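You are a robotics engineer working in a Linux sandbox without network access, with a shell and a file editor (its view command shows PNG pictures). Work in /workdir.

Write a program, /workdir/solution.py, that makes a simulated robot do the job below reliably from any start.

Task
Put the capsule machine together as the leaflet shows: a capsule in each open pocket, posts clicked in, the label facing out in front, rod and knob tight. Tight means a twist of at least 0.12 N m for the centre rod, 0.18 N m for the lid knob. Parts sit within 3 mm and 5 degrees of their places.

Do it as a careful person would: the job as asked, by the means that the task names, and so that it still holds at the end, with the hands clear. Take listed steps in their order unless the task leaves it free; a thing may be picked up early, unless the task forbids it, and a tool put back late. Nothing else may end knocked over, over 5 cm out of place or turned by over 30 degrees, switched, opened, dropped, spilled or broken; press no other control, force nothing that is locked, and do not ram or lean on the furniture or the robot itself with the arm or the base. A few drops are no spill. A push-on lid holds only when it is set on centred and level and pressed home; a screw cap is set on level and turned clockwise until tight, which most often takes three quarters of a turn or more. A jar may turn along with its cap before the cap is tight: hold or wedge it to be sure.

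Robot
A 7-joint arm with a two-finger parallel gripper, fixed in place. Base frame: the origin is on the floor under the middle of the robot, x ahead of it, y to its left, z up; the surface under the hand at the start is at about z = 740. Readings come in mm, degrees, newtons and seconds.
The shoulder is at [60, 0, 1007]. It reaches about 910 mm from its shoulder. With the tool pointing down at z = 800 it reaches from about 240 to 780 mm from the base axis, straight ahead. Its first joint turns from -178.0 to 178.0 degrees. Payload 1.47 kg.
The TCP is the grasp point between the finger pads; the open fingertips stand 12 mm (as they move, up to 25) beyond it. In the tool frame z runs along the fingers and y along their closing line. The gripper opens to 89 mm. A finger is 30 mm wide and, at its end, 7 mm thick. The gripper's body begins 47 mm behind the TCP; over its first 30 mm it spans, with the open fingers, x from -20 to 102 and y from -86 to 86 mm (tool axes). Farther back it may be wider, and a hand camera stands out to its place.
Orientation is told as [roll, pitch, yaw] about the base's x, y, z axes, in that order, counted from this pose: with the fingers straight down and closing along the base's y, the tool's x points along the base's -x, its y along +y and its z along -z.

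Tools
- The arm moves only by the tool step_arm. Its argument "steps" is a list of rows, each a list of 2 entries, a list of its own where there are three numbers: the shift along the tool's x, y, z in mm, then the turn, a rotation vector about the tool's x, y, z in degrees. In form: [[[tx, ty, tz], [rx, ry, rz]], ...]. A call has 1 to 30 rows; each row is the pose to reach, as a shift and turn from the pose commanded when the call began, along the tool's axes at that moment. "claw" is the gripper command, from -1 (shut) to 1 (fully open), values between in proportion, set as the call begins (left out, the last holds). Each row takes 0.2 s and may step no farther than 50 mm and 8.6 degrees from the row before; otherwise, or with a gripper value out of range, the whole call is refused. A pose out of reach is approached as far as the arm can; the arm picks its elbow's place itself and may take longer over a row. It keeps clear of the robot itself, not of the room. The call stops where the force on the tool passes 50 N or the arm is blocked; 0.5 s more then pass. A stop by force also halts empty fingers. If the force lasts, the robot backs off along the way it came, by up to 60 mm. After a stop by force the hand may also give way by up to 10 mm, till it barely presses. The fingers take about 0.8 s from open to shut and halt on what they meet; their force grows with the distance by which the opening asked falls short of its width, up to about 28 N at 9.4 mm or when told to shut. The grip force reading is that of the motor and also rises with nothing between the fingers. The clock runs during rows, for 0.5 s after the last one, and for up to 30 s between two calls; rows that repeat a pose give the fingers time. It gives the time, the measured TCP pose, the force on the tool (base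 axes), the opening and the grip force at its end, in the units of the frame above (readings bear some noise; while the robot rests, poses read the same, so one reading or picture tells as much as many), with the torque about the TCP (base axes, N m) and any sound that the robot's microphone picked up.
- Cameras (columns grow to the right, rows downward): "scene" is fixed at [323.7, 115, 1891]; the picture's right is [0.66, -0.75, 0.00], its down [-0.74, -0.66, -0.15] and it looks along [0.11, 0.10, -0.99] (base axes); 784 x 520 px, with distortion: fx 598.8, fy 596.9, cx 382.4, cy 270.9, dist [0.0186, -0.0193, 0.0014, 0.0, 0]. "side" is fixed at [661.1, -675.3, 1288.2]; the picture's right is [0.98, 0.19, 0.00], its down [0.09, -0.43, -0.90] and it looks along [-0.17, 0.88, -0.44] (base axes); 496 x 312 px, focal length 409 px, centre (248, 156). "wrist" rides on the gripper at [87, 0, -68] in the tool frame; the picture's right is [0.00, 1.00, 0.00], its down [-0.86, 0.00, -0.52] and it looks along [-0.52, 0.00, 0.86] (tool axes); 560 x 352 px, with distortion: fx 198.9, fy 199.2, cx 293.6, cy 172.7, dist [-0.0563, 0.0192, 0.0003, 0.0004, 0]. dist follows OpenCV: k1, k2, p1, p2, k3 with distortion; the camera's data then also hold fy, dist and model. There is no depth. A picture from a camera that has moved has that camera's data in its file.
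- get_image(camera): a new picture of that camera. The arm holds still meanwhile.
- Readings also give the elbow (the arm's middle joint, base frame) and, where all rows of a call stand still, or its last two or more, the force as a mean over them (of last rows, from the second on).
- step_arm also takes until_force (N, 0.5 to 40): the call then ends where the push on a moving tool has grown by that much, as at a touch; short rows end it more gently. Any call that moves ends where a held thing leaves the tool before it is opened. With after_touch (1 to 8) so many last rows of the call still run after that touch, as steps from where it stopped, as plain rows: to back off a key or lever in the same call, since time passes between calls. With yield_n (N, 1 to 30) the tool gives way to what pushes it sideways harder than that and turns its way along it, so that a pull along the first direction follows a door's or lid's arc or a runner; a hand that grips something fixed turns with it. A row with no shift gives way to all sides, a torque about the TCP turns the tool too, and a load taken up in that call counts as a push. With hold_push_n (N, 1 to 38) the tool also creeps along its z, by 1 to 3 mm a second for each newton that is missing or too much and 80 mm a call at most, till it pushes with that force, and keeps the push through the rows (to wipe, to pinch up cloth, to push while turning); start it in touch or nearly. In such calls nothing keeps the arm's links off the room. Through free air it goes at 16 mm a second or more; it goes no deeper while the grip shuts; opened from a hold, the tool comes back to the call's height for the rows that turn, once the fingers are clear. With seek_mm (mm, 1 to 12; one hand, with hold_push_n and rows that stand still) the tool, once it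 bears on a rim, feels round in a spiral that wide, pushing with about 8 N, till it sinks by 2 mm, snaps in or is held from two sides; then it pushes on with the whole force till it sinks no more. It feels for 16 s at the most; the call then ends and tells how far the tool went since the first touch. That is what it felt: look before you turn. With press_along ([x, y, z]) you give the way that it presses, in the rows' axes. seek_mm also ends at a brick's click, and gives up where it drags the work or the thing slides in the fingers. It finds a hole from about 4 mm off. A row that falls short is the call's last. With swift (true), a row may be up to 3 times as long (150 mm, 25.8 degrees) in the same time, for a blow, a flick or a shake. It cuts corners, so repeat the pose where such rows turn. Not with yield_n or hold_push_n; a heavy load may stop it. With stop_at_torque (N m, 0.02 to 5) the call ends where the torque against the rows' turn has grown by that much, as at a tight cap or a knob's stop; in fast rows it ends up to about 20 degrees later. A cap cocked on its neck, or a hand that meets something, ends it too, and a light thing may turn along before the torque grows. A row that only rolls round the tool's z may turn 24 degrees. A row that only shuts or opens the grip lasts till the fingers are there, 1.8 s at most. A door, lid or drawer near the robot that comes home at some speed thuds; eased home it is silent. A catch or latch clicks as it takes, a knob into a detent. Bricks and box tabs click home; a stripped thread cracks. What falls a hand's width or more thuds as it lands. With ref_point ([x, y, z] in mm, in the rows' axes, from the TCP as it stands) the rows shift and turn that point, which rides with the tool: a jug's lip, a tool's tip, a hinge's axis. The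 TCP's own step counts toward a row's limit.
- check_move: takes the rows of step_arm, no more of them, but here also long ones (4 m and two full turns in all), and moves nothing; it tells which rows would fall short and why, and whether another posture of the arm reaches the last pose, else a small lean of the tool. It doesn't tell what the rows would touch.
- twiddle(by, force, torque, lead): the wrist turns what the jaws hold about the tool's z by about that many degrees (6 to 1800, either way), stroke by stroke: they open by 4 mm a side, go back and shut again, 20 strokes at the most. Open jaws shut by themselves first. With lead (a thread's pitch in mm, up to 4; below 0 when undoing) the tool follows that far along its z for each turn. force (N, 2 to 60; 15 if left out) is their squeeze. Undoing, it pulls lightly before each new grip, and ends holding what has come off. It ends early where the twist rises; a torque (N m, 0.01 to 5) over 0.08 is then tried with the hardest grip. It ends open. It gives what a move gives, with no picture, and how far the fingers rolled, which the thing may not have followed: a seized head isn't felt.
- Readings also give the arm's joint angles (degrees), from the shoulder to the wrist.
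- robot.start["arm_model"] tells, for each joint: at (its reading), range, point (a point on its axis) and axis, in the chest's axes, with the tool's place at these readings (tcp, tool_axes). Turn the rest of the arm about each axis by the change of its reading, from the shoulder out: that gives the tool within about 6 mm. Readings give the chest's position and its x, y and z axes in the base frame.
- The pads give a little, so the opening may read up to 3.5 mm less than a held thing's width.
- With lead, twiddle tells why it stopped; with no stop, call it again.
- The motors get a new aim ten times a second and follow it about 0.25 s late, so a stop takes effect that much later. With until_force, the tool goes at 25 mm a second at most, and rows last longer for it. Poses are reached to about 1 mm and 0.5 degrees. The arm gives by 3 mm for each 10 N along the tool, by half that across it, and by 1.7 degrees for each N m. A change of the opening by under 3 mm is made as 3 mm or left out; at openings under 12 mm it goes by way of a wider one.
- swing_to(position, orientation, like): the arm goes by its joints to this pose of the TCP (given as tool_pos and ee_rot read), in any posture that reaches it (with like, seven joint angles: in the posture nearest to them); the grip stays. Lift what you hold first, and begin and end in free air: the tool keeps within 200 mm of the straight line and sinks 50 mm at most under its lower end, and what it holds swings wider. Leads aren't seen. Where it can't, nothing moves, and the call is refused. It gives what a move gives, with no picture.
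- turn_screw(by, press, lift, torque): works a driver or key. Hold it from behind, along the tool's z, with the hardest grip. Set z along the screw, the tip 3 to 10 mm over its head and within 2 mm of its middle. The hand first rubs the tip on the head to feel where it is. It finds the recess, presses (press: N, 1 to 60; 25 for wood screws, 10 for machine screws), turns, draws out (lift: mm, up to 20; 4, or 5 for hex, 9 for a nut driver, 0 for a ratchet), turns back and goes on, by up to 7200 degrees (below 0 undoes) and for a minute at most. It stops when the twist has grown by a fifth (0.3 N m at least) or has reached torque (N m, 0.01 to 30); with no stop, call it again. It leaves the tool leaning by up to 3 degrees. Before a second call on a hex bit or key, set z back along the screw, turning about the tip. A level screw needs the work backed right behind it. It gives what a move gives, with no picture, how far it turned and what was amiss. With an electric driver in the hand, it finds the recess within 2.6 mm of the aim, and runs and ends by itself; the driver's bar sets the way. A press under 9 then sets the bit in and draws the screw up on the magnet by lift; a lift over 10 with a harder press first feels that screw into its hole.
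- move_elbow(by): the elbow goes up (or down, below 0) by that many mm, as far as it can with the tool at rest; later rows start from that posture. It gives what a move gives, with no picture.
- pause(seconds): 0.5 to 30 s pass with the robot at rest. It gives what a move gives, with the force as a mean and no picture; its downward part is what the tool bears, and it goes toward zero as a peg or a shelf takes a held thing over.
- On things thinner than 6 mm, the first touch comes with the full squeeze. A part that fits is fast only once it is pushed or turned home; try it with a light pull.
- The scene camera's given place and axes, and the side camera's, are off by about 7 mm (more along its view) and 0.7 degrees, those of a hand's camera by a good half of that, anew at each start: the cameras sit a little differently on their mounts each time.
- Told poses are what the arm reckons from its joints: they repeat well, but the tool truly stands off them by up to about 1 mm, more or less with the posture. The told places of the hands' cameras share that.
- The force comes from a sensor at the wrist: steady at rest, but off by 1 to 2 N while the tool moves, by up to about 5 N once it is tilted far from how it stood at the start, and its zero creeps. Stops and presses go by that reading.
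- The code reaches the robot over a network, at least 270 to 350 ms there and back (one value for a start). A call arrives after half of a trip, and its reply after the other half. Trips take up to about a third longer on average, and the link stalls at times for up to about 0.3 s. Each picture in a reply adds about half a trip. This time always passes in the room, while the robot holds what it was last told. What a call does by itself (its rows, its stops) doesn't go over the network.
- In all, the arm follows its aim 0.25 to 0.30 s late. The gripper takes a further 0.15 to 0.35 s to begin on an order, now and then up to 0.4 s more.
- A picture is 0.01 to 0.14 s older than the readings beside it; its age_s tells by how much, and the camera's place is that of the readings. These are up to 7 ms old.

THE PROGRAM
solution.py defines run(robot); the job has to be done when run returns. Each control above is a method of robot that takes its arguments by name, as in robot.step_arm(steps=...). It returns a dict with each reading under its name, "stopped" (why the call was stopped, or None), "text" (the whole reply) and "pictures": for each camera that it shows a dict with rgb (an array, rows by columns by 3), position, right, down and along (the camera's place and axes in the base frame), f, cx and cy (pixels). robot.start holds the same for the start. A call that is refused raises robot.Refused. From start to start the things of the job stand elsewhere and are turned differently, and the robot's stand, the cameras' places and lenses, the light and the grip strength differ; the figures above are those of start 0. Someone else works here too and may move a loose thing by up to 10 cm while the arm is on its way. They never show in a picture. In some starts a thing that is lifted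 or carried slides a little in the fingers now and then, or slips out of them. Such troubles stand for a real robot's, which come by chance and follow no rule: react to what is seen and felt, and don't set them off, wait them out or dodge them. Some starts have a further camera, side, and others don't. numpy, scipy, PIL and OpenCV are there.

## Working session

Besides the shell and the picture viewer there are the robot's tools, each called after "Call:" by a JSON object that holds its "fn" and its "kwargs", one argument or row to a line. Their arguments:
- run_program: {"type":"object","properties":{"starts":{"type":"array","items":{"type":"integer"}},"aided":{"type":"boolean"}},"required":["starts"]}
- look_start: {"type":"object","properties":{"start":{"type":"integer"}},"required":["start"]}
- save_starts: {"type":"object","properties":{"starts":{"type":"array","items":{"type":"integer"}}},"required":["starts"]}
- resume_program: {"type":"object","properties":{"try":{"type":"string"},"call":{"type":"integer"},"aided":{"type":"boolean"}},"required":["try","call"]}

Start 0 reads:
clock: 0.0
tool_pos: [377.0, 155.7, 1074.5]
ee_rot: [0.0, 0.0, 0.0]
ft_force: [0.0, 0.0, 0.0]
moment: [0.0, 0.0, 0.0]
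gripper_width: 88.8
gripper_force: 0.0
joint angles: [63.3, -28.6, -28.5, 122.5, -13.3, 83.3, -140.6]
elbow: [38.1, -100.0, 1286.0]
chest position: [0.1, -0.0, 1007.0]
chest axes: [[1.0, 0.0002, 0.0], [-0.0002, 1.0, 0.0], [0.0, 0.0, 1.0]]
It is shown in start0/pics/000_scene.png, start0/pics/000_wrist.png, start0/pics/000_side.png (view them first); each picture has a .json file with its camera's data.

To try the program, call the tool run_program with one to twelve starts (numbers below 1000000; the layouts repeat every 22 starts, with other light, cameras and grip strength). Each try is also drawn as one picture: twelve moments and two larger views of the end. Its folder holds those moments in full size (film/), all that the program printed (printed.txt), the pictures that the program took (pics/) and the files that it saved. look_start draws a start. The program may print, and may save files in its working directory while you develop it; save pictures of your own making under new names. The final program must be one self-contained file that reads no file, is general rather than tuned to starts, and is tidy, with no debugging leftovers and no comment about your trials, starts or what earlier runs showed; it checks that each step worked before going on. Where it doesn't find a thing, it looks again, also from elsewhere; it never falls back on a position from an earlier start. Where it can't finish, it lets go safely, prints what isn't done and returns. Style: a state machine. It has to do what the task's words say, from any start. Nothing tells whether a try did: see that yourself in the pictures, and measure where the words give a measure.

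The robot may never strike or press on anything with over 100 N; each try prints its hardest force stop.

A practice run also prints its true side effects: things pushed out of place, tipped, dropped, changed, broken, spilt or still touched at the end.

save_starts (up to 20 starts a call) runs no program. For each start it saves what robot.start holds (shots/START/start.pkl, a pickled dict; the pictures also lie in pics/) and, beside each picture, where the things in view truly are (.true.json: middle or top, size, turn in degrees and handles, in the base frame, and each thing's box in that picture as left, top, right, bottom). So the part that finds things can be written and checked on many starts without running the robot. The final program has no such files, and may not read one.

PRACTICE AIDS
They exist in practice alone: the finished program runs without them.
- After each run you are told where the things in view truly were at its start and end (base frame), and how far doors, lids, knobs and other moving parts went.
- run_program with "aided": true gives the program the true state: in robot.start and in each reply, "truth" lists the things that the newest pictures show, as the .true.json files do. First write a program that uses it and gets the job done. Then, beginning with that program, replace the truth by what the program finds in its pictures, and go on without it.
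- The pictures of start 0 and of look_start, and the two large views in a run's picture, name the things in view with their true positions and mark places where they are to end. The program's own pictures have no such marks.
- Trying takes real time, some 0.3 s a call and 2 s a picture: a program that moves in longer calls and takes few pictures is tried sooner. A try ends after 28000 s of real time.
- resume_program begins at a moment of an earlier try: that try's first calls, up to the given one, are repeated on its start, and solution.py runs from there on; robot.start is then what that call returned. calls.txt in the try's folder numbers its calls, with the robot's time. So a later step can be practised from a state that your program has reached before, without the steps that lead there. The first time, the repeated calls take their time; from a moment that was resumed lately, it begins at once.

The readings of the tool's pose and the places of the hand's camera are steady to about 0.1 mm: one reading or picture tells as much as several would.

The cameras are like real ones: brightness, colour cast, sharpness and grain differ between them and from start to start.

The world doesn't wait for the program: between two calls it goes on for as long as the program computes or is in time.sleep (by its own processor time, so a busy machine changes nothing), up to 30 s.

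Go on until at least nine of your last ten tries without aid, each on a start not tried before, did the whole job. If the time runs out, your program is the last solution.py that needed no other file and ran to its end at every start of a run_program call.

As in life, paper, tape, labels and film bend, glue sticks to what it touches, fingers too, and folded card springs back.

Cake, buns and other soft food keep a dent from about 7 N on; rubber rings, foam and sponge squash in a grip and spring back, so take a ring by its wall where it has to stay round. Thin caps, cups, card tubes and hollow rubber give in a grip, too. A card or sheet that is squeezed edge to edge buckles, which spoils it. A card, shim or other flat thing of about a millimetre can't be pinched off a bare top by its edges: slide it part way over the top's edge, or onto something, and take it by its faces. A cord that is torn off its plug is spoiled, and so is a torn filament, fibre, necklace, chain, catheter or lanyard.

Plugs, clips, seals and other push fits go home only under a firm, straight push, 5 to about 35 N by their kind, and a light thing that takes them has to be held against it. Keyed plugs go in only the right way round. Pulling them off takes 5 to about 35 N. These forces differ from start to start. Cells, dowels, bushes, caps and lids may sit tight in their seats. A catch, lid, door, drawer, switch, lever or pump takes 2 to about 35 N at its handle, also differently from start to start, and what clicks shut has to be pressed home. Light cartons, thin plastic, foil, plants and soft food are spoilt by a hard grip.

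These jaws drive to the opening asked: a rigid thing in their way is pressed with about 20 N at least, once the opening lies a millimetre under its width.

```bash
cd /workdir; ls -laR . | head -50; cat start0/pics/*.json; nproc; free -g; python3 -c "import cv2, scipy, numpy; print(cv2.__version__, scipy.__version__, numpy.__version__)"
```

```text
.:
total 16
drwxr-xr-x  4 agent agent 4096 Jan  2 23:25 .
drwxr-xr-x 22 root  root  4096 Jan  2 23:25 ..
drwxr-xr-x  2 agent agent 4096 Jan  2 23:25 pics
drwxr-xr-x  3 agent agent 4096 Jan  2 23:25 start0

./pics:
total 8
drwxr-xr-x 2 agent agent 4096 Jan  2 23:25 .
drwxr-xr-x 4 agent agent 4096 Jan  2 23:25 ..

./start0:
total 12
drwxr-xr-x 3 agent agent 4096 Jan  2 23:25 .
drwxr-xr-x 4 agent agent 4096 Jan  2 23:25 ..
drwxr-xr-x 2 agent agent 4096 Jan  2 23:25 pics

./start0/pics:
total 1120
drwxr-xr-x 2 agent agent   4096 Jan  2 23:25 .
drwxr-xr-x 3 agent agent   4096 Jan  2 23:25 ..
-rw-r--r-- 1 agent agent    268 Jan  1  1970 000_scene.json
-rw-r--r-- 1 agent agent 527024 Jan  1  1970 000_scene.png
-rw-r--r-- 1 agent agent    192 Jan  1  1970 000_side.json
-rw-r--r-- 1 agent agent 272272 Jan  1  1970 000_side.png
-rw-r--r-- 1 agent agent    271 Jan  1  1970 000_wrist.json
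-rw-r--r-- 1 agent agent 320957 Jan  1  1970 000_wrist.png
{"position": [323.7, 115.0, 1891.0], "right": [0.663, -0.7487, 0.0], "down": [-0.74, -0.6553, -0.1513], "along": [0.1133, 0.1003, -0.9885], "f": 598.8, "cx": 382.4, "cy": 270.9, "fy": 596.9, "dist": [0.0186, -0.0193, 0.0014, 0.0, 0], "model": "radial", "age_s": 0.035}{"position": [661.1, -675.3, 1288.2], "right": [0.9812, 0.1928, 0.0], "down": [0.0853, -0.434, -0.8969], "along": [-0.173, 0.88, -0.4423], "f": 409.2, "cx": 248.0, "cy": 156.0, "age_s": 0.028}{"position": [290.6, 155.5, 1142.2], "right": [0.0002, 1.0, 0.0004], "down": [0.8563, -0.0004, 0.5164], "along": [0.5164, 0.0002, -0.8563], "f": 198.9, "cx": 293.6, "cy": 172.7, "fy": 199.2, "dist": [-0.0563, 0.0192, 0.0003, 0.0004, 0], "model": "radial", "age_s": 0.048}2
               total        used        free      shared  buff/cache   available
Mem:               3           0           3           0           0           3
Swap:              0           0           0
4.12.0 1.16.1 2.3.5
```

View /workdir/start0/pics/000_scene.png

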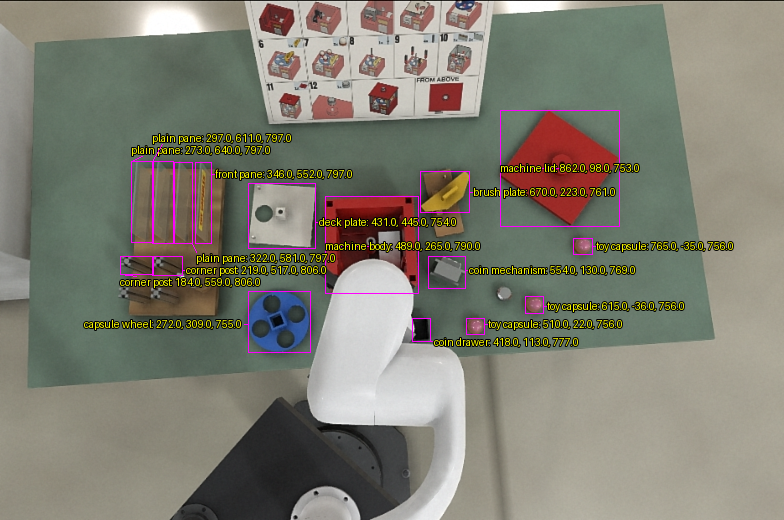

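View /workdir/start0/pics/000_wrist.png

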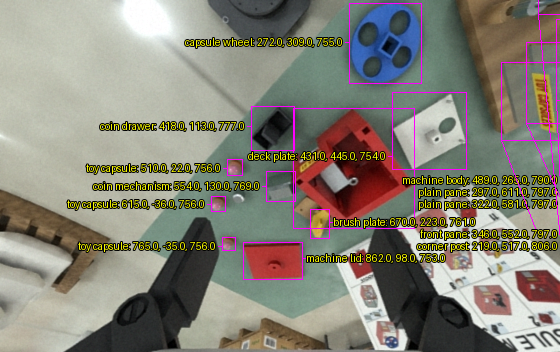

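View /workdir/start0/pics/000_side.png

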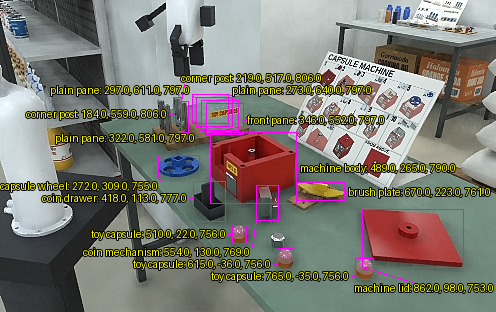

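Call:
{"fn": "save_starts", "kwargs": {
  "starts": [0,1,2,3,4,5,6,7,8,9,10,11,12,13,14,15,16,17,18,19]
}}

```text
shots/0: start.pkl, pics/000_scene.true.json, pics/000_wrist.true.json, pics/000_side.true.json
shots/1: start.pkl, pics/000_scene.true.json, pics/000_wrist.true.json, pics/000_side.true.json
shots/2: start.pkl, pics/000_scene.true.json, pics/000_wrist.true.json, pics/000_side.true.json
shots/3: start.pkl, pics/000_scene.true.json, pics/000_wrist.true.json, pics/000_side.true.json
shots/4: start.pkl, pics/000_scene.true.json, pics/000_wrist.true.json, pics/000_side.true.json
shots/5: start.pkl, pics/000_scene.true.json, pics/000_wrist.true.json, pics/000_side.true.json
shots/6: start.pkl, pics/000_scene.true.json, pics/000_wrist.true.json, pics/000_side.true.json
shots/7: start.pkl, pics/000_scene.true.json, pics/000_wrist.true.json, pics/000_side.true.json
shots/8: start.pkl, pics/000_scene.true.json, pics/000_wrist.true.json, pics/000_side.true.json
shots/9: start.pkl, pics/000_scene.true.json, pics/000_wrist.true.json, pics/000_side.true.json
shots/10: start.pkl, pics/000_scene.true.json, pics/000_wrist.true.json, pics/000_side.true.json
shots/11: start.pkl, pics/000_scene.true.json, pics/000_wrist.true.json, pics/000_side.true.json
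shots/12: start.pkl, pics/000_scene.true.json, pics/000_wrist.true.json, pics/000_side.true.json
shots/13: start.pkl, pics/000_scene.true.json, pics/000_wrist.true.json, pics/000_side.true.json
shots/14: start.pkl, pics/000_scene.true.json, pics/000_wrist.true.json, pics/000_side.true.json
shots/15: start.pkl, pics/000_scene.true.json, pics/000_wrist.true.json, pics/000_side.true.json
shots/16: start.pkl, pics/000_scene.true.json, pics/000_wrist.true.json, pics/000_side.true.json
shots/17: start.pkl, pics/000_scene.true.json, pics/000_wrist.true.json, pics/000_side.true.json
shots/18: start.pkl, pics/000_scene.true.json, pics/000_wrist.true.json, pics/000_side.true.json
shots/19: start.pkl, pics/000_scene.true.json, pics/000_wrist.true.json, pics/000_side.true.json
```

Call:
{"fn": "look_start", "kwargs": {
  "start": 1
}}

```text
clock: 0.0
tool_pos: [386.8, 369.1, 1070.7]
ee_rot: [0.1, 0.0, 0.0]
ft_force: [0.0, 0.0, 0.0]
moment: [0.0, 0.0, 0.0]
gripper_width: 88.8
gripper_force: 0.1
joint angles: [48.2, 2.6, 0.3, 96.8, 0.0, 80.5, -131.5]
elbow: [104.0, 49.0, 1297.0]
chest position: [-0.0, 0.1, 1006.9]
chest axes: [[1.0, 0.0002, 0.0], [-0.0002, 1.0, 0.0], [0.0, 0.0, 1.0]]
pictures: runs/002_start1/pics/000_scene.png, runs/002_start1/pics/000_wrist.png, runs/002_start1/pics/000_side.png
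```

```bash
cd /workdir; ls -R shots/0; cat shots/0/pics/000_scene.true.json; echo; python3 -c "
import pickle
d=pickle.load(open('shots/0/start.pkl','rb'))
for k,v in d.items():
    if k!='pictures': print(k,v)
    else:
        for c,p in v.items(): print(c,{a:(b if a!='rgb' else b.shape) for a,b in p.items()})
"
```

```text
shots/0:
pics
start.pkl

shots/0/pics:
000_scene.json
000_scene.png
000_scene.true.json
000_side.json
000_side.png
000_side.true.json
000_wrist.json
000_wrist.png
000_wrist.true.json
{"time_s": 0.0, "things": [{"name": "machine body", "centre": [489.0, 265.0, 790.0], "size": [160.0, 165.0, 100.0], "yaw": -46.0, "tilt": 0, "foot_top_z": [740.0, 840.0], "box": [325, 196, 418, 293]}, {"name": "coin drawer", "centre": [418.0, 113.0, 777.0], "size": [42.0, 80.0, 75.0], "yaw": -134.0, "tilt": 0, "foot_top_z": [740.0, 815.0], "box": [412, 318, 430, 341]}, {"name": "coin mechanism", "centre": [554.0, 130.0, 769.0], "size": [60.0, 45.0, 58.0], "yaw": 107.0, "tilt": 0, "foot_top_z": [740.0, 798.0], "box": [428, 256, 465, 288]}, {"name": "deck plate", "centre": [431.0, 445.0, 754.0], "size": [120.0, 120.0, 28.0], "yaw": 127.0, "tilt": 0, "foot_top_z": [740.0, 768.0], "box": [248, 183, 315, 248]}, {"name": "capsule wheel", "centre": [272.0, 309.0, 755.0], "size": [114.0, 114.0, 30.0], "yaw": 154.0, "tilt": 0, "foot_top_z": [740.0, 770.0], "box": [248, 291, 310, 352]}, {"name": "brush plate", "centre": [670.0, 223.0, 761.0], "size": [37.0, 114.0, 38.0], "yaw": 80.0, "tilt": 3, "foot_top_z": [739.0, 783.0], "box": [420, 171, 469, 212]}, {"name": "toy capsule", "centre": [510.0, 22.0, 756.0], "size": [31.0, 31.0, 32.0], "yaw": -26.0, "tilt": 0, "foot_top_z": [740.0, 772.0], "box": [466, 318, 484, 334]}, {"name": "toy capsule", "centre": [765.0, -35.0, 756.0], "size":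 [31.0, 31.0, 32.0], "yaw": -6.0, "tilt": 0, "foot_top_z": [740.0, 772.0], "box": [573, 238, 592, 254]}, {"name": "toy capsule", "centre": [615.0, -36.0, 756.0], "size": [31.0, 31.0, 32.0], "yaw": -30.0, "tilt": 0, "foot_top_z": [740.0, 772.0], "box": [525, 296, 543, 313]}, {"name": "plain pane", "centre": [273.0, 640.0, 797.0], "size": [132.0, 3.0, 99.0], "yaw": 40.0, "tilt": 3, "foot_top_z": [748.0, 847.0], "box": [131, 161, 153, 242]}, {"name": "plain pane", "centre": [297.0, 611.0, 797.0], "size": [132.0, 3.0, 99.0], "yaw": 40.0, "tilt": 3, "foot_top_z": [748.0, 847.0], "box": [152, 161, 173, 243]}, {"name": "plain pane", "centre": [322.0, 581.0, 797.0], "size": [132.0, 3.0, 99.0], "yaw": 40.0, "tilt": 3, "foot_top_z": [748.0, 847.0], "box": [174, 162, 192, 243]}, {"name": "front pane", "centre": [346.0, 552.0, 797.0], "size": [132.0, 3.0, 99.0], "yaw": 40.0, "tilt": 3, "foot_top_z": [748.0, 847.0], "box": [195, 162, 211, 243]}, {"name": "machine lid", "centre": [862.0, 98.0, 753.0], "size": [169.0, 169.0, 26.0], "yaw": -176.0, "tilt": 0, "foot_top_z": [740.0, 766.0], "box": [500, 110, 619, 226]}, {"name": "corner post", "centre": [184.0, 559.0, 806.0], "size": [18.0, 18.0, 112.0], "yaw": -50.0, "tilt": 0, "foot_top_z": [750.0, 862.0], "box": [120, 256, 153, 274]}, {"name": "corner post", "centre": [219.0, 517.0, 806.0], "size": [18.0, 18.0, 112.0], "yaw": -50.0, "tilt": 0, "foot_top_z": [750.0, 862.0], "box": [152, 256, 182, 275]}]}
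stopped None
text clock: 0.0
tool_pos: [377.0, 155.7, 1074.5]
ee_rot: [0.0, 0.0, 0.0]
ft_force: [0.0, 0.0, 0.0]
moment: [0.0, 0.0, 0.0]
gripper_width: 88.8
gripper_force: 0.0
joint angles: [63.3, -28.6, -28.5, 122.5, -13.3, 83.3, -140.6]
elbow: [38.1, -100.0, 1286.0]
chest position: [0.1, -0.0, 1007.0]
chest axes: [[1.0, 0.0002, 0.0], [-0.0002, 1.0, 0.0], [0.0, 0.0, 1.0]]
clock 0.0
tool_pos [377.0, 155.7, 1074.5]
ee_rot [0.0, 0.0, 0.0]
ft_force [0.0, 0.0, 0.0]
moment [0.0, 0.0, 0.0]
gripper_width 88.8
gripper_force 0.0
joint angles [63.3, -28.6, -28.5, 122.5, -13.3, 83.3, -140.6]
elbow [38.1, -100.0, 1286.0]
chest position [0.1, -0.0, 1007.0]
chest axes [[1.0, 0.0002, 0.0], [-0.0002, 1.0, 0.0], [0.0, 0.0, 1.0]]
scene {'position': array([ 323.7,  115. , 1891. ]), 'right': array([ 0.663 , -0.7487,  0.    ]), 'down': array([-0.74  , -0.6553, -0.1513]), 'along': array([ 0.1133,  0.1003, -0.9885]), 'f': 598.8, 'cx': 382.4, 'cy': 270.9, 'fy': 596.9, 'dist': array([ 0.0186, -0.0193,  0.0014,  0.    ,  0.    ]), 'model': 'radial', 'age_s': 0.035, 'rgb': (520, 784, 3)}
wrist {'position': array([ 290.6,  155.5, 1142.2]), 'right': array([2.e-04, 1.e+00, 4.e-04]), 'down': array([ 8.563e-01, -4.000e-04,  5.164e-01]), 'along': array([ 5.164e-01,  2.000e-04, -8.563e-01]), 'f': 198.9, 'cx': 293.6, 'cy': 172.7, 'fy': 199.2, 'dist': array([-0.0563,  0.0192,  0.0003,  0.0004,  0.    ]), 'model': 'radial', 'age_s': 0.048, 'rgb': (352, 560, 3)}
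side {'position': array([ 661.1, -675.3, 1288.2]), 'right': array([0.9812, 0.1928, 0.    ]), 'down': array([ 0.0853, -0.434 , -0.8969]), 'along': array([-0.173 ,  0.88  , -0.4423]), 'f': 409.2, 'cx': 248.0, 'cy': 156.0, 'age_s': 0.028, 'rgb': (312, 496, 3)}
arm_model {'at': [63.34, -28.62, -28.51, 122.49, -13.3, 83.32, -140.56], 'range': [[-175.0, 175.0], [-116.0, 118.0], [-175.0, 175.0], [-3.0, 181.0], [-175.0, 175.0], [-95.0, 178.0], [-175.0, 175.0]], 'point': [[60.0, 0.0, 0.0], [60.0, 0.0, 0.0], [-3.0, -125.4, 257.2], [37.6, -100.5, 279.3], [318.5, 107.4, 314.3], [318.5, 107.4, 314.3], [377.1, 155.6, 217.3]], 'axis': [[0.0, 0.0, 1.0], [-0.8937, 0.4487, 0.0], [-0.215, -0.4281, 0.8778], [-0.5973, 0.7687, 0.2286], [0.7672, 0.6308, -0.1165], [-0.6351, 0.7724, 0.0001], [-0.0002, 0.0, -1.0]], 'slides': [False, False, False, False, False, False, False], 'tcp': [377.1, 155.6, 67.5], 'tool_axes': [[-1.0, 0.0003, 0.0002], [0.0003, 1.0, 0.0], [-0.0002, 0.0, -1.0]]}
```

Call:
{"fn": "save_starts", "kwargs": {
  "starts": [20,21,22,23,24,25,26,27,28,29,30,31,32,33,34,35,36,37,38,39]
}}

```text
shots/20: start.pkl, pics/000_scene.true.json, pics/000_wrist.true.json, pics/000_side.true.json
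shots/21: start.pkl, pics/000_scene.true.json, pics/000_wrist.true.json, pics/000_side.true.json
shots/22: start.pkl, pics/000_scene.true.json, pics/000_wrist.true.json, pics/000_side.true.json
shots/23: start.pkl, pics/000_scene.true.json, pics/000_wrist.true.json, pics/000_side.true.json
shots/24: start.pkl, pics/000_scene.true.json, pics/000_wrist.true.json, pics/000_side.true.json
shots/25: start.pkl, pics/000_scene.true.json, pics/000_wrist.true.json, pics/000_side.true.json
shots/26: start.pkl, pics/000_scene.true.json, pics/000_wrist.true.json, pics/000_side.true.json
shots/27: start.pkl, pics/000_scene.true.json, pics/000_wrist.true.json, pics/000_side.true.json
shots/28: start.pkl, pics/000_scene.true.json, pics/000_wrist.true.json, pics/000_side.true.json
shots/29: start.pkl, pics/000_scene.true.json, pics/000_wrist.true.json, pics/000_side.true.json
shots/30: start.pkl, pics/000_scene.true.json, pics/000_wrist.true.json, pics/000_side.true.json
shots/31: start.pkl, pics/000_scene.true.json, pics/000_wrist.true.json, pics/000_side.true.json
shots/32: start.pkl, pics/000_scene.true.json, pics/000_wrist.true.json, pics/000_side.true.json
shots/33: start.pkl, pics/000_scene.true.json, pics/000_wrist.true.json, pics/000_side.true.json
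shots/34: start.pkl, pics/000_scene.true.json, pics/000_wrist.true.json, pics/000_side.true.json
shots/35: start.pkl, pics/000_scene.true.json, pics/000_wrist.true.json, pics/000_side.true.json
shots/36: start.pkl, pics/000_scene.true.json, pics/000_wrist.true.json, pics/000_side.true.json
shots/37: start.pkl, pics/000_scene.true.json, pics/000_wrist.true.json, pics/000_side.true.json
shots/38: start.pkl, pics/000_scene.true.json, pics/000_wrist.true.json, pics/000_side.true.json
shots/39: start.pkl, pics/000_scene.true.json, pics/000_wrist.true.json, pics/000_side.true.json
```

View /workdir/runs/002_start1/pics/000_scene.png

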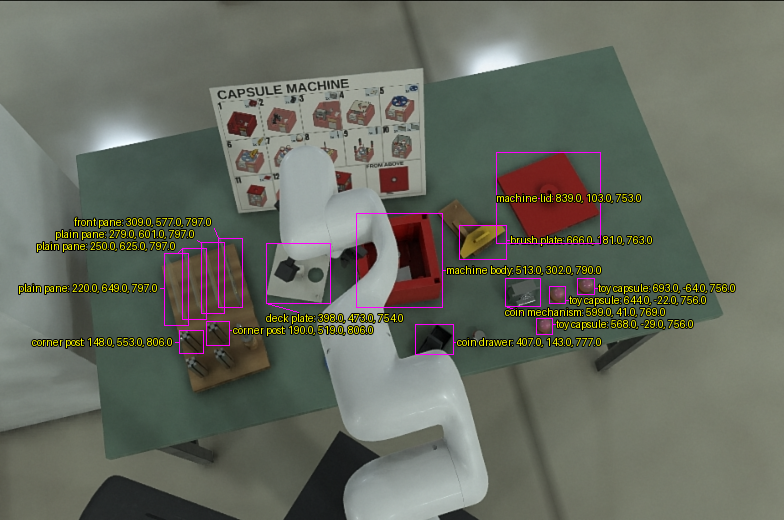

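```bash
cd /workdir; cat > summ.py <<'E'
import json,glob,pickle,collections
D=collections.defaultdict(list)
for s in range(24):
    seen={}
    for c in ['scene','wrist','side']:
        try: t=json.load(open(f'shots/{s}/pics/000_{c}.true.json'))
        except: continue
        for th in t['things']:
            seen[(th['name'],tuple(th.get('centre',th.get('top',[]))))]={k:v for k,v in th.items() if k!='box'}
    for (n,c),th in seen.items(): D[n].append((s,th))
for n,l in D.items():
    print(n, {tuple(t['size']) for s,t in l}, set(k for s,t in l for k in t))
    if n in('plain pane',): continue
    print('  ','; '.join(f"{s}:{[int(x) for x in t['centre']]},{int(t['yaw'])},{t['tilt']}" for s,t in l).replace(' ',''))
E
python3 summ.py
python3 -c "
import pickle,numpy as np
from PIL import Image
ims=[]
for s in range(40):
    d=pickle.load(open(f'shots/{s}/start.pkl','rb'))
    if s<24: print(s,d['tool_pos'],d['chest position'],{c:(p['rgb'].shape[:2],p['f']) for c,p in d['pictures'].items()}, d['pictures']['scene']['position'])
    ims.append(d['pictures']['scene']['rgb'])
Image.fromarray(np.vstack([np.hstack(ims[i*2:i*2+2]) for i in range(1,4)])).save('m.png')
"
```

```text
machine body {(160.0, 165.0, 100.0)} {'name', 'centre', 'foot_top_z', 'yaw', 'tilt', 'size'}
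   0:[489,265,790],-46,0;1:[513,302,790],-139,0;2:[577,207,790],20,0;3:[493,281,790],-45,0;4:[396,-98,790],-172,0;5:[491,-182,790],-5,0;6:[461,-263,790],-80,0;7:[513,-267,790],-91,0;8:[552,287,790],-132,0;9:[530,-111,790],-85,0;10:[486,-201,790],-93,0;11:[548,325,790],-139,0;12:[503,262,790],-47,0;13:[500,-149,790],-176,0;14:[449,-233,790],-84,0;15:[505,230,790],56,0;16:[506,198,790],-37,0;17:[491,-165,790],-71,0;18:[564,348,790],-39,0;19:[558,334,790],-45,0;20:[550,-193,790],-94,0;21:[543,-178,790],-77,0;22:[489,265,790],-46,0;23:[513,302,790],-139,0
coin drawer {(42.0, 80.0, 75.0)} {'name', 'centre', 'foot_top_z', 'yaw', 'tilt', 'size'}
   0:[418,113,777],-134,0;1:[407,143,777],-94,0;2:[444,101,777],22,0;3:[596,131,777],-124,0;4:[356,-253,777],145,0;5:[357,-321,777],-103,0;6:[611,-354,777],172,0;7:[342,-314,777],48,0;8:[452,170,777],117,0;9:[373,-209,777],-118,0;10:[352,-352,777],96,0;11:[784,290,777],46,0;12:[665,338,777],-43,0;13:[304,-181,777],76,0;14:[287,-181,777],178,0;15:[557,1,777],-127,0;16:[626,91,777],-54,0;17:[453,-368,777],8,0;18:[482,199,777],17,0;19:[767,-140,777],-144,0;20:[430,-402,777],1,0;21:[342,-259,777],79,0;22:[418,113,777],-134,0;23:[407,143,777],-94,0
coin mechanism {(60.0, 45.0, 58.0)} {'name', 'centre', 'foot_top_z', 'yaw', 'tilt', 'size'}
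   0:[554,130,769],107,0;1:[599,41,769],-41,0;2:[710,-182,769],-154,0;3:[444,112,769],21,0;4:[412,-350,769],-109,0;5:[357,-601,769],159,0;6:[311,-193,769],45,0;7:[437,-485,769],176,0;8:[570,98,769],-57,0;9:[419,-321,769],124,0;10:[309,-163,769],176,0;11:[474,171,769],30,0;12:[564,106,769],-124,0;13:[381,-282,769],9,0;14:[381,-400,769],99,0;15:[698,-163,769],147,0;16:[528,29,769],-121,0;17:[331,-186,769],47,0;18:[640,129,769],-22,0;19:[577,132,769],-48,0;20:[320,-286,769],129,0;21:[319,-132,769],-108,0;22:[554,130,769],107,0;23:[599,40,769],-41,0
deck plate {(120.0, 120.0, 28.0)} {'name', 'centre', 'foot_top_z', 'yaw', 'tilt', 'size'}
   0:[431,445,754],127,0;1:[398,473,754],-67,0;2:[500,404,754],-39,0;3:[332,402,754],-31,0;4:[586,28,754],-89,0;5:[419,14,754],120,0;6:[568,-50,754],-98,0;7:[592,-86,754],174,0;8:[431,462,754],-145,0;9:[645,90,754],90,0;10:[585,-19,754],-81,0;11:[499,536,754],-46,0;12:[466,475,754],-122,0;13:[561,28,754],-95,0;14:[537,-36,754],-96,0;15:[449,420,754],-44,0;16:[521,454,754],58,0;17:[608,55,754],-92,0;18:[490,525,754],-47,0;19:[464,524,754],37,0;20:[580,-2,754],-104,0;21:[544,14,754],22,0;22:[431,445,754],127,0;23:[398,473,754],-67,0
capsule wheel {(114.0, 114.0, 30.0)} {'name', 'centre', 'foot_top_z', 'yaw', 'tilt', 'size'}
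   0:[272,309,755],154,0;1:[303,275,755],-43,0;2:[329,242,755],-46,0;3:[350,192,755],53,0;4:[412,96,755],-93,0;5:[318,-153,755],6,0;6:[390,-76,755],-93,0;7:[349,-89,755],177,0;8:[310,319,755],122,0;9:[378,69,755],5,0;10:[394,-19,755],-160,0;11:[385,228,755],-134,0;12:[310,345,755],113,0;13:[364,21,755],-98,0;14:[388,-37,755],-103,0;15:[322,312,755],-45,0;16:[379,331,755],-54,0;17:[374,49,755],-116,0;18:[384,416,755],-50,0;19:[357,382,755],-41,0;20:[371,-59,755],165,0;21:[316,13,755],-69,0;22:[272,309,755],154,0;23:[303,275,755],-43,0
brush plate {(37.0, 114.0, 38.0)} {'name', 'centre', 'foot_top_z', 'yaw', 'tilt', 'size'}
   0:[670,223,761],80,3;1:[666,181,763],-113,14;2:[732,277,755],60,26;3:[712,301,758],-163,33;4:[576,-264,758],-69,33;5:[477,-343,760],-118,1;6:[497,-506,761],-141,15;7:[695,-232,755],-168,26;8:[373,106,755],52,26;9:[642,-360,755],-44,26;10:[478,-346,762],-116,13;11:[547,100,755],-51,26;12:[390,134,755],51,26;13:[566,-265,755],-95,26;14:[645,-392,755],-79,26;15:[614,347,755],1,26;16:[661,317,755],51,26;17:[660,-175,755],-7,26;18:[772,200,755],-66,26;19:[675,231,766],-88,10;20:[533,-324,758],83,6;21:[538,-338,767],-76,0;22:[670,223,761],80,3;23:[666,180,763],-113,14
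toy capsule {(31.0, 31.0, 32.0)} {'name', 'centre', 'foot_top_z', 'yaw', 'tilt', 'size'}
   0:[510,22,756],-26,0;0:[765,-35,756],-6,0;0:[615,-36,756],-30,0;1:[568,-29,756],-46,0;1:[693,-64,756],109,0;1:[644,-22,756],-75,0;2:[678,-13,756],-53,0;2:[797,-121,756],58,0;2:[626,-70,756],-41,0;3:[602,-66,756],-71,0;3:[784,-12,756],16,0;3:[690,-18,756],37,0;4:[343,-398,756],-112,0;4:[431,-498,756],-104,0;4:[500,-431,756],-152,0;5:[324,-471,756],-71,0;5:[295,-406,756],-75,0;5:[393,-459,756],-100,0;6:[387,-636,756],-99,0;6:[301,-666,756],-86,0;6:[317,-574,756],-80,0;7:[312,-537,756],-60,0;7:[409,-623,756],-33,0;7:[386,-545,756],-102,0;8:[546,29,756],-25,0;8:[647,-94,756],-47,0;8:[666,-26,756],-67,0;9:[341,-378,756],85,0;9:[500,-347,756],-98,0;9:[398,-396,756],-86,0;10:[335,-514,756],129,0;10:[439,-614,756],-60,0;10:[454,-529,756],6,0;11:[651,89,756],-48,0;11:[729,128,756],-7,0;11:[613,-20,756],-48,0;12:[605,-24,756],-42,0;12:[636,-124,756],-69,0;12:[681,-27,756],-73,0;13:[267,-439,756],-173,0;13:[390,-516,756],-87,0;13:[296,-378,756],-85,0;14:[253,-466,756],-93,0;14:[271,-539,756],-121,0;14:[466,-580,756],85,0;15:[633,-84,756],141,0;15:[774,-119,756],-8,0;15:[748,65,756],-25,0;16:[652,-46,756],-73,0;16:[689,-96,756],-67,0;16:[716,13,756],-70,0;17:[372,-367,756],-84,0;17:[424,-528,756],-53,0;17:[321,-438,756],-105,0;18:[609,54,756],-33,0;18:[705,27,756],-36,0;18:[737,89,756],135,0;19:[549,26,756],-142,0;19:[718,-63,756],-36,0;19:[681,65,756],-43,0;20:[329,-530,756],39,0;20:[316,-591,756],-113,0;20:[509,-495,756],-85,0;21:[356,-401,756],-66,0;21:[308,-556,756],-109,0;21:[401,-521,756],-39,0;22:[510,22,756],-26,0;22:[765,-35,756],-6,0;22:[615,-36,756],-30,0;23:[568,-30,756],-46,0;23:[693,-64,756],109,0;23:[644,-22,756],-75,0
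plain pane {(132.0, 3.0, 99.0)} {'name', 'centre', 'foot_top_z', 'yaw', 'tilt', 'size'}
front pane {(132.0, 3.0, 99.0)} {'name', 'centre', 'foot_top_z', 'yaw', 'tilt', 'size'}
   0:[346,552,797],40,3;1:[309,577,797],51,3;2:[348,468,797],58,3;3:[316,543,797],43,3;4:[559,213,797],2,3;5:[577,173,797],7,3;6:[523,62,797],-2,3;7:[636,79,797],12,3;8:[315,521,797],31,3;9:[574,215,797],-9,3;10:[605,98,797],-6,3;11:[317,570,797],60,3;12:[338,555,797],35,3;13:[565,174,797],13,3;14:[452,116,797],-7,3;15:[424,564,797],38,3;16:[415,543,797],52,3;17:[595,168,797],1,3;18:[359,560,797],31,3;19:[383,591,797],45,3;20:[561,121,797],0,3;21:[550,134,797],-3,3;22:[346,552,797],40,3;23:[309,577,797],51,3
machine lid {(169.0, 169.0, 26.0)} {'name', 'centre', 'foot_top_z', 'yaw', 'tilt', 'size'}
   0:[862,98,753],-176,0;1:[839,103,753],145,0;2:[829,31,753],136,0;3:[831,169,753],-128,0;4:[690,-483,753],-45,0;5:[547,-518,753],-17,0;6:[532,-702,753],-83,0;7:[593,-612,753],18,0;8:[864,63,753],93,0;9:[570,-573,753],35,0;10:[654,-553,753],9,0;11:[911,143,753],-39,0;12:[845,90,753],57,0;13:[549,-588,753],-169,0;14:[608,-546,753],177,0;15:[929,-5,753],-14,0;16:[875,82,753],163,0;17:[720,-501,753],-158,0;18:[921,116,753],136,0;19:[805,147,753],136,0;20:[703,-537,753],-45,0;21:[662,-524,753],-137,0;22:[862,98,753],-176,0;23:[839,103,753],145,0
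corner post {(18.0, 18.0, 112.0)} {'name', 'centre', 'foot_top_z', 'yaw', 'tilt', 'size'}
   0:[184,559,806],-50,0;0:[219,517,806],-50,0;1:[148,553,806],-39,0;1:[190,519,806],-39,0;2:[191,423,806],-32,0;2:[238,394,806],-32,0;3:[154,541,806],-47,0;3:[191,501,806],-47,0;4:[435,319,806],-88,0;4:[437,264,806],-88,0;5:[444,267,806],-83,0;5:[451,213,806],-83,0;6:[407,176,806],-92,0;6:[405,121,806],-92,0;7:[497,162,806],-78,0;7:[508,108,806],-78,0;8:[155,554,806],-59,0;8:[184,507,806],-59,0;9:[473,343,806],-99,0;9:[464,289,806],-99,0;10:[497,220,806],-96,0;10:[491,166,806],-96,0;11:[162,522,806],-30,0;11:[209,494,806],-30,0;12:[177,577,806],-55,0;12:[209,532,806],-55,0;13:[424,255,806],-77,0;13:[436,201,806],-77,0;14:[347,240,806],-97,0;14:[340,186,806],-97,0;15:[262,576,806],-52,0;15:[296,533,806],-52,0;16:[255,517,806],-38,0;16:[298,483,806],-38,0;17:[473,276,806],-89,0;17:[474,221,806],-89,0;18:[200,593,806],-59,0;18:[228,545,806],-59,0;19:[220,585,806],-45,0;19:[259,546,806],-45,0;20:[440,230,806],-90,0;20:[441,175,806],-90,0;21:[436,249,806],-93,0;21:[433,194,806],-93,0;22:[184,559,806],-50,0;22:[219,517,806],-50,0;23:[148,553,806],-39,0;23:[191,518,806],-39,0
0 [377.0, 155.7, 1074.5] [0.1, -0.0, 1007.0] {'scene': ((520, 784), 598.8), 'wrist': ((352, 560), 198.9), 'side': ((312, 496), 409.2)} [ 323.7  115.  1891. ]
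1 [386.8, 369.1, 1070.7] [-0.0, 0.1, 1006.9] {'scene': ((520, 784), 716.5), 'wrist': ((352, 560), 198.9), 'side': ((312, 496), 428.6)} [  61.4   38.9 2188.8]
2 [383.0, 82.6, 1069.4] [-0.0, -0.1, 1007.0] {'scene': ((520, 784), 716.5), 'wrist': ((352, 560), 198.9), 'side': ((312, 496), 428.6)} [  66.8   78.5 2138.6]
3 [228.6, 375.0, 1030.9] [-0.0, 0.0, 1007.1] {'scene': ((520, 784), 582.9), 'wrist': ((352, 560), 198.9), 'side': ((312, 496), 398.5)} [ 150.7  262.8 1827.3]
4 [466.7, -233.3, 1041.3] [-0.0, -0.1, 1006.8] {'scene': ((520, 784), 716.5), 'wrist': ((352, 560), 198.9), 'side': ((312, 496), 381.1)} [  17.9   66.  2144.4]
5 [391.5, 9.1, 1050.3] [0.1, -0.1, 1007.0] {'scene': ((520, 784), 716.5), 'wrist': ((352, 560), 198.9), 'side': ((312, 496), 394.6)} [ 193.1  -59.1 1903.7]
6 [478.7, -193.9, 1077.0] [-0.1, 0.1, 1006.9] {'scene': ((520, 784), 716.5), 'wrist': ((352, 560), 198.9), 'side': ((312, 496), 386.6)} [  36.2 -197.  2231.5]
7 [170.7, -345.9, 1063.4] [0.0, 0.0, 1007.0] {'scene': ((520, 784), 664.6), 'wrist': ((352, 560), 198.9), 'side': ((312, 496), 428.6)} [ 102.1 -577.6 2191.7]
8 [355.1, 339.8, 1047.8] [-0.0, -0.2, 1006.8] {'scene': ((520, 784), 716.5), 'wrist': ((352, 560), 198.9), 'side': ((312, 496), 428.6)} [ 105.1  130.8 2208.3]
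9 [379.1, 98.6, 1063.9] [-0.1, 0.0, 1007.1] {'scene': ((520, 784), 716.5), 'wrist': ((352, 560), 198.9), 'side': ((312, 496), 368.3)} [  90.7   53.4 2238.4]
10 [427.6, -295.8, 1066.2] [-0.1, -0.0, 1007.0] {'scene': ((520, 784), 564.4), 'wrist': ((352, 560), 198.9), 'side': ((312, 496), 428.6)} [ 186.  -371.4 1831.2]
11 [287.3, 275.2, 1043.5] [0.0, -0.0, 1007.0] {'scene': ((520, 784), 716.5), 'wrist': ((352, 560), 198.9), 'side': ((312, 496), 347.0)} [ 130.   -95.3 2171.5]
12 [228.3, 433.8, 1123.8] [0.0, -0.1, 1007.1] {'scene': ((520, 784), 538.7), 'wrist': ((352, 560), 198.9), 'side': ((312, 496), 403.5)} [ 368.6  -74.1 1831.7]
13 [435.1, -94.3, 1050.9] [-0.0, 0.1, 1007.0] {'scene': ((520, 784), 654.6), 'wrist': ((352, 560), 198.9), 'side': ((312, 496), 388.4)} [ 158.   -96.8 1920.6]
14 [464.8, -243.7, 1102.4] [-0.2, -0.2, 1007.1] {'scene': ((520, 784), 716.5), 'wrist': ((352, 560), 198.9), 'side': ((312, 496), 428.6)} [ 129.9 -132.8 2190.5]
15 [197.4, 340.3, 1121.0] [-0.1, 0.2, 1007.1] {'scene': ((520, 784), 716.5), 'wrist': ((352, 560), 198.9), 'side': ((312, 496), 354.2)} [ 330.  -118.4 2267.7]
16 [408.1, -53.7, 1030.3] [0.2, -0.1, 1006.8] {'scene': ((520, 784), 716.5), 'wrist': ((352, 560), 198.9), 'side': ((312, 496), 392.8)} [ 326.7   79.4 1850.9]
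17 [449.8, 13.1, 1121.4] [-0.1, -0.0, 1007.0] {'scene': ((520, 784), 562.9), 'wrist': ((352, 560), 198.9), 'side': ((312, 496), 428.6)} [ 211.4  -38.1 1854.2]
18 [292.4, 356.5, 1055.3] [0.1, -0.0, 1007.1] {'scene': ((520, 784), 556.8), 'wrist': ((352, 560), 198.9), 'side': ((312, 496), 428.6)} [ 192.8  357.7 1826.9]
19 [435.6, 1.1, 1111.9] [0.1, 0.2, 1007.1] {'scene': ((520, 784), 493.8), 'wrist': ((352, 560), 198.9), 'side': ((312, 496), 354.6)} [ 453.1  -67.9 1845.1]
20 [395.3, -240.7, 1067.9] [-0.1, -0.0, 1007.2] {'scene': ((520, 784), 716.5), 'wrist': ((352, 560), 198.9), 'side': ((312, 496), 428.6)} [ 264.8 -225.7 1855.8]
21 [362.5, -63.3, 1112.2] [-0.1, -0.2, 1007.1] {'scene': ((520, 784), 542.9), 'wrist': ((352, 560), 198.9), 'side': ((312, 496), 391.1)} [ 624.1 -294.9 1857.6]
22 [467.7, 3.2, 1027.5] [-0.1, -0.1, 1007.1] {'scene': ((520, 784), 561.9), 'wrist': ((352, 560), 198.9), 'side': ((312, 496), 418.6)} [ 245.3  209.7 1879.6]
23 [243.7, 470.8, 1072.6] [0.1, -0.1, 1006.9] {'scene': ((520, 784), 506.7), 'wrist': ((352, 560), 198.9), 'side': ((312, 496), 400.2)} [ 603.9  117.1 1887.1]
```

View /workdir/m.png

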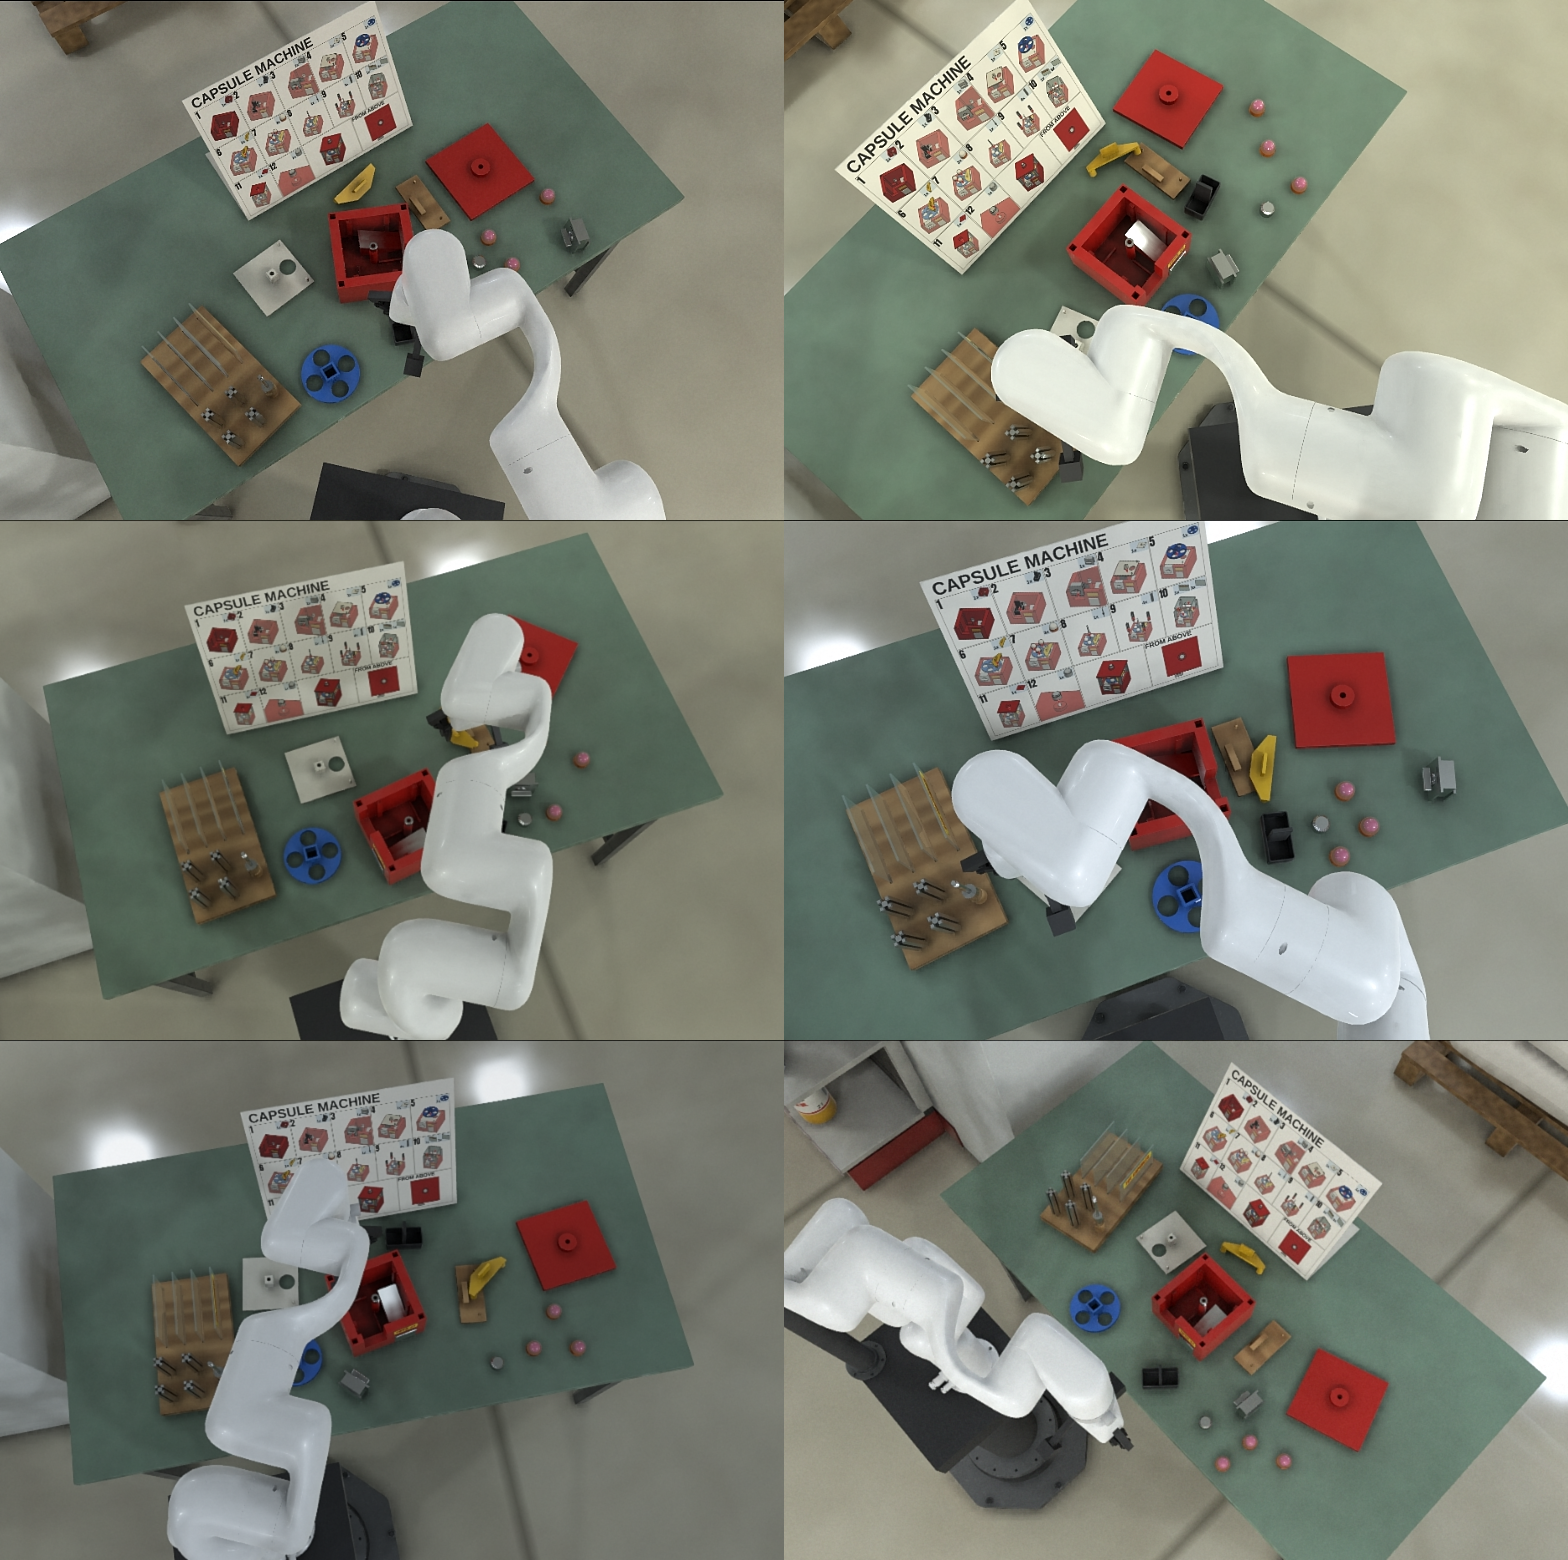

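```bash
cd /workdir; mkdir -p dev; cat > dev/cam.py <<'E'
import numpy as np, cv2, json, pickle
from PIL import Image
def load(path):
    c=json.load(open(path.replace('.png','.json')))
    c={k:(np.array(v,float) if isinstance(v,list) else v) for k,v in c.items()}
    c['rgb']=np.array(Image.open(path).convert('RGB'))
    return c
def K(c): return np.array([[c['f'],0,c['cx']],[0,c.get('fy',c['f']),c['cy']],[0,0,1.]])
def RR(c): return np.stack([c['right'],c['down'],c['along']],1)
def ray(c,u,v):
    p=cv2.undistortPoints(np.array([[[u,v]]],float),K(c),np.array(c.get('dist',np.zeros(5)),float))[0,0]
    d=RR(c)@np.array([p[0],p[1],1]); return d/np.linalg.norm(d)
def plane(c,u,v,z):
    d=ray(c,u,v); return c['position']+d*(z-c['position'][2])/d[2]
def tri(obs):
    A=np.zeros((3,3));b=np.zeros(3)
    for c,u,v in obs:
        d=ray(c,u,v);M=np.eye(3)-np.outer(d,d);A+=M;b+=M@c['position']
    return np.linalg.solve(A,b)
E
cd dev; python3 -c "
from cam import *
P=pickle.load(open('../shots/0/start.pkl','rb'))['pictures']
print(plane(P['scene'],270,122,742),plane(P['scene'],480,113,742))
print(plane(P['side'],272,128,742),plane(P['side'],374,191,742))
a=plane(P['scene'],270,122,742);b=plane(P['scene'],480,113,742);e=(b-a)/np.linalg.norm(b-a)
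d=ray(P['side'],436,92);t=((b-P['side']['position'])@e)/(d@e);print(P['side']['position']+t*d)
d=ray(P['side'],329,48);t=((a-P['side']['position'])@e)/(d@e);print(P['side']['position']+t*d)
"
```

```text
[533.36255983 603.3668205  742.        ] [828.7966649  298.72037264 742.        ]
[487.18888863 645.29641679 742.        ] [804.67083936 274.20446317 742.        ]
[936.19879812 402.87472381 974.02126272]
[ 659.35368364  725.5480413  1009.33316761]
```

```bash
cd /workdir; cat > dev/lib0.py <<'E'
import numpy as np, cv2, pickle, time
from scipy.spatial.transform import Rotation as Rot
R0=np.diag([-1.,1,-1])
def rot(r,p,y): return Rot.from_euler('xyz',[r,p,y],degrees=True).as_matrix()@R0
def rpy(R): return Rot.from_matrix(R@R0).as_euler('xyz',degrees=True)
class Arm:
    def __init__(s,robot):
        s.r=robot; s.last=robot.start; s.sync()
    def sync(s):
        s.p=np.array(s.last['tool_pos']); s.R=rot(*s.last['ee_rot'])
    def go(s,p=None,R=None,step=45,ang=8,**kw):
        p=s.p if p is None else np.array(p,float); R=s.R if R is None else R
        rv=Rot.from_matrix(s.R.T@R).as_rotvec(degrees=True)
        n=max(1,int(np.ceil(max(np.linalg.norm(p-s.p)/step,np.linalg.norm(rv)/ang))))
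        p0,Ra=s.p,s.R
        poses=[(p0+(p-p0)*i/n,Ra@Rot.from_rotvec(rv*i/n,degrees=True).as_matrix()) for i in range(1,n+1)]
        for k in range(0,n,30):
            ch=poses[k:k+30]
            rows=[[(s.R.T@(q-s.p)).tolist(),Rot.from_matrix(s.R.T@Q).as_rotvec(degrees=True).tolist()] for q,Q in ch]
            s.last=s.r.step_arm(steps=rows,**kw)
            s.p,s.R=ch[-1]
            if s.last['stopped']:
                print('STOP',s.last['stopped']); s.sync(); break
        return s.last
    def swing(s,p,R,**kw):
        s.last=s.r.swing_to(position=list(map(float,p)),orientation=rpy(R).tolist(),**kw); s.p=np.array(p,float); s.R=R
        return s.last
E
cat dev/lib0.py > solution.py; cat >> solution.py <<'E'
def run(robot):
    a=Arm(robot)
    print([x for x in dir(robot) if not x.startswith('_')])
    c=np.array([725,502,865.]); yaw=42.5
    n=np.array([np.cos(np.radians(yaw)),np.sin(np.radians(yaw)),0]); e=np.array([n[1],-n[0],0]); z=np.array([0,0,1.])
    N=-n*.866+z*.5; U=n*.5+z*.866
    R=rot(0,-29,yaw)
    first=True
    for du,dv,d in [(0,60,330),(0,0,240),(-130,60,165),(0,60,165),(130,60,165),(130,-20,165),(0,-20,165),(-130,-20,165),(-130,-60,185),(0,-60,185),(130,-60,185)]:
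        cam=c+e*du+U*dv+N*d
        p=cam-R@np.array([87,0,-68.])
        t=time.time()
        r=a.go(p,R)
        if first: print(r['text'],r.keys(),r['pictures'].keys(),time.time()-t)
        print(p,r['tool_pos'],r['ee_rot'],r['joint angles'])
        t=time.time()
        r=robot.get_image(camera='wrist')
        if first: print(r['text'],r.keys(),time.time()-t)
        first=False
    robot.get_image(camera='side')
E
```

```text
(no output)
```

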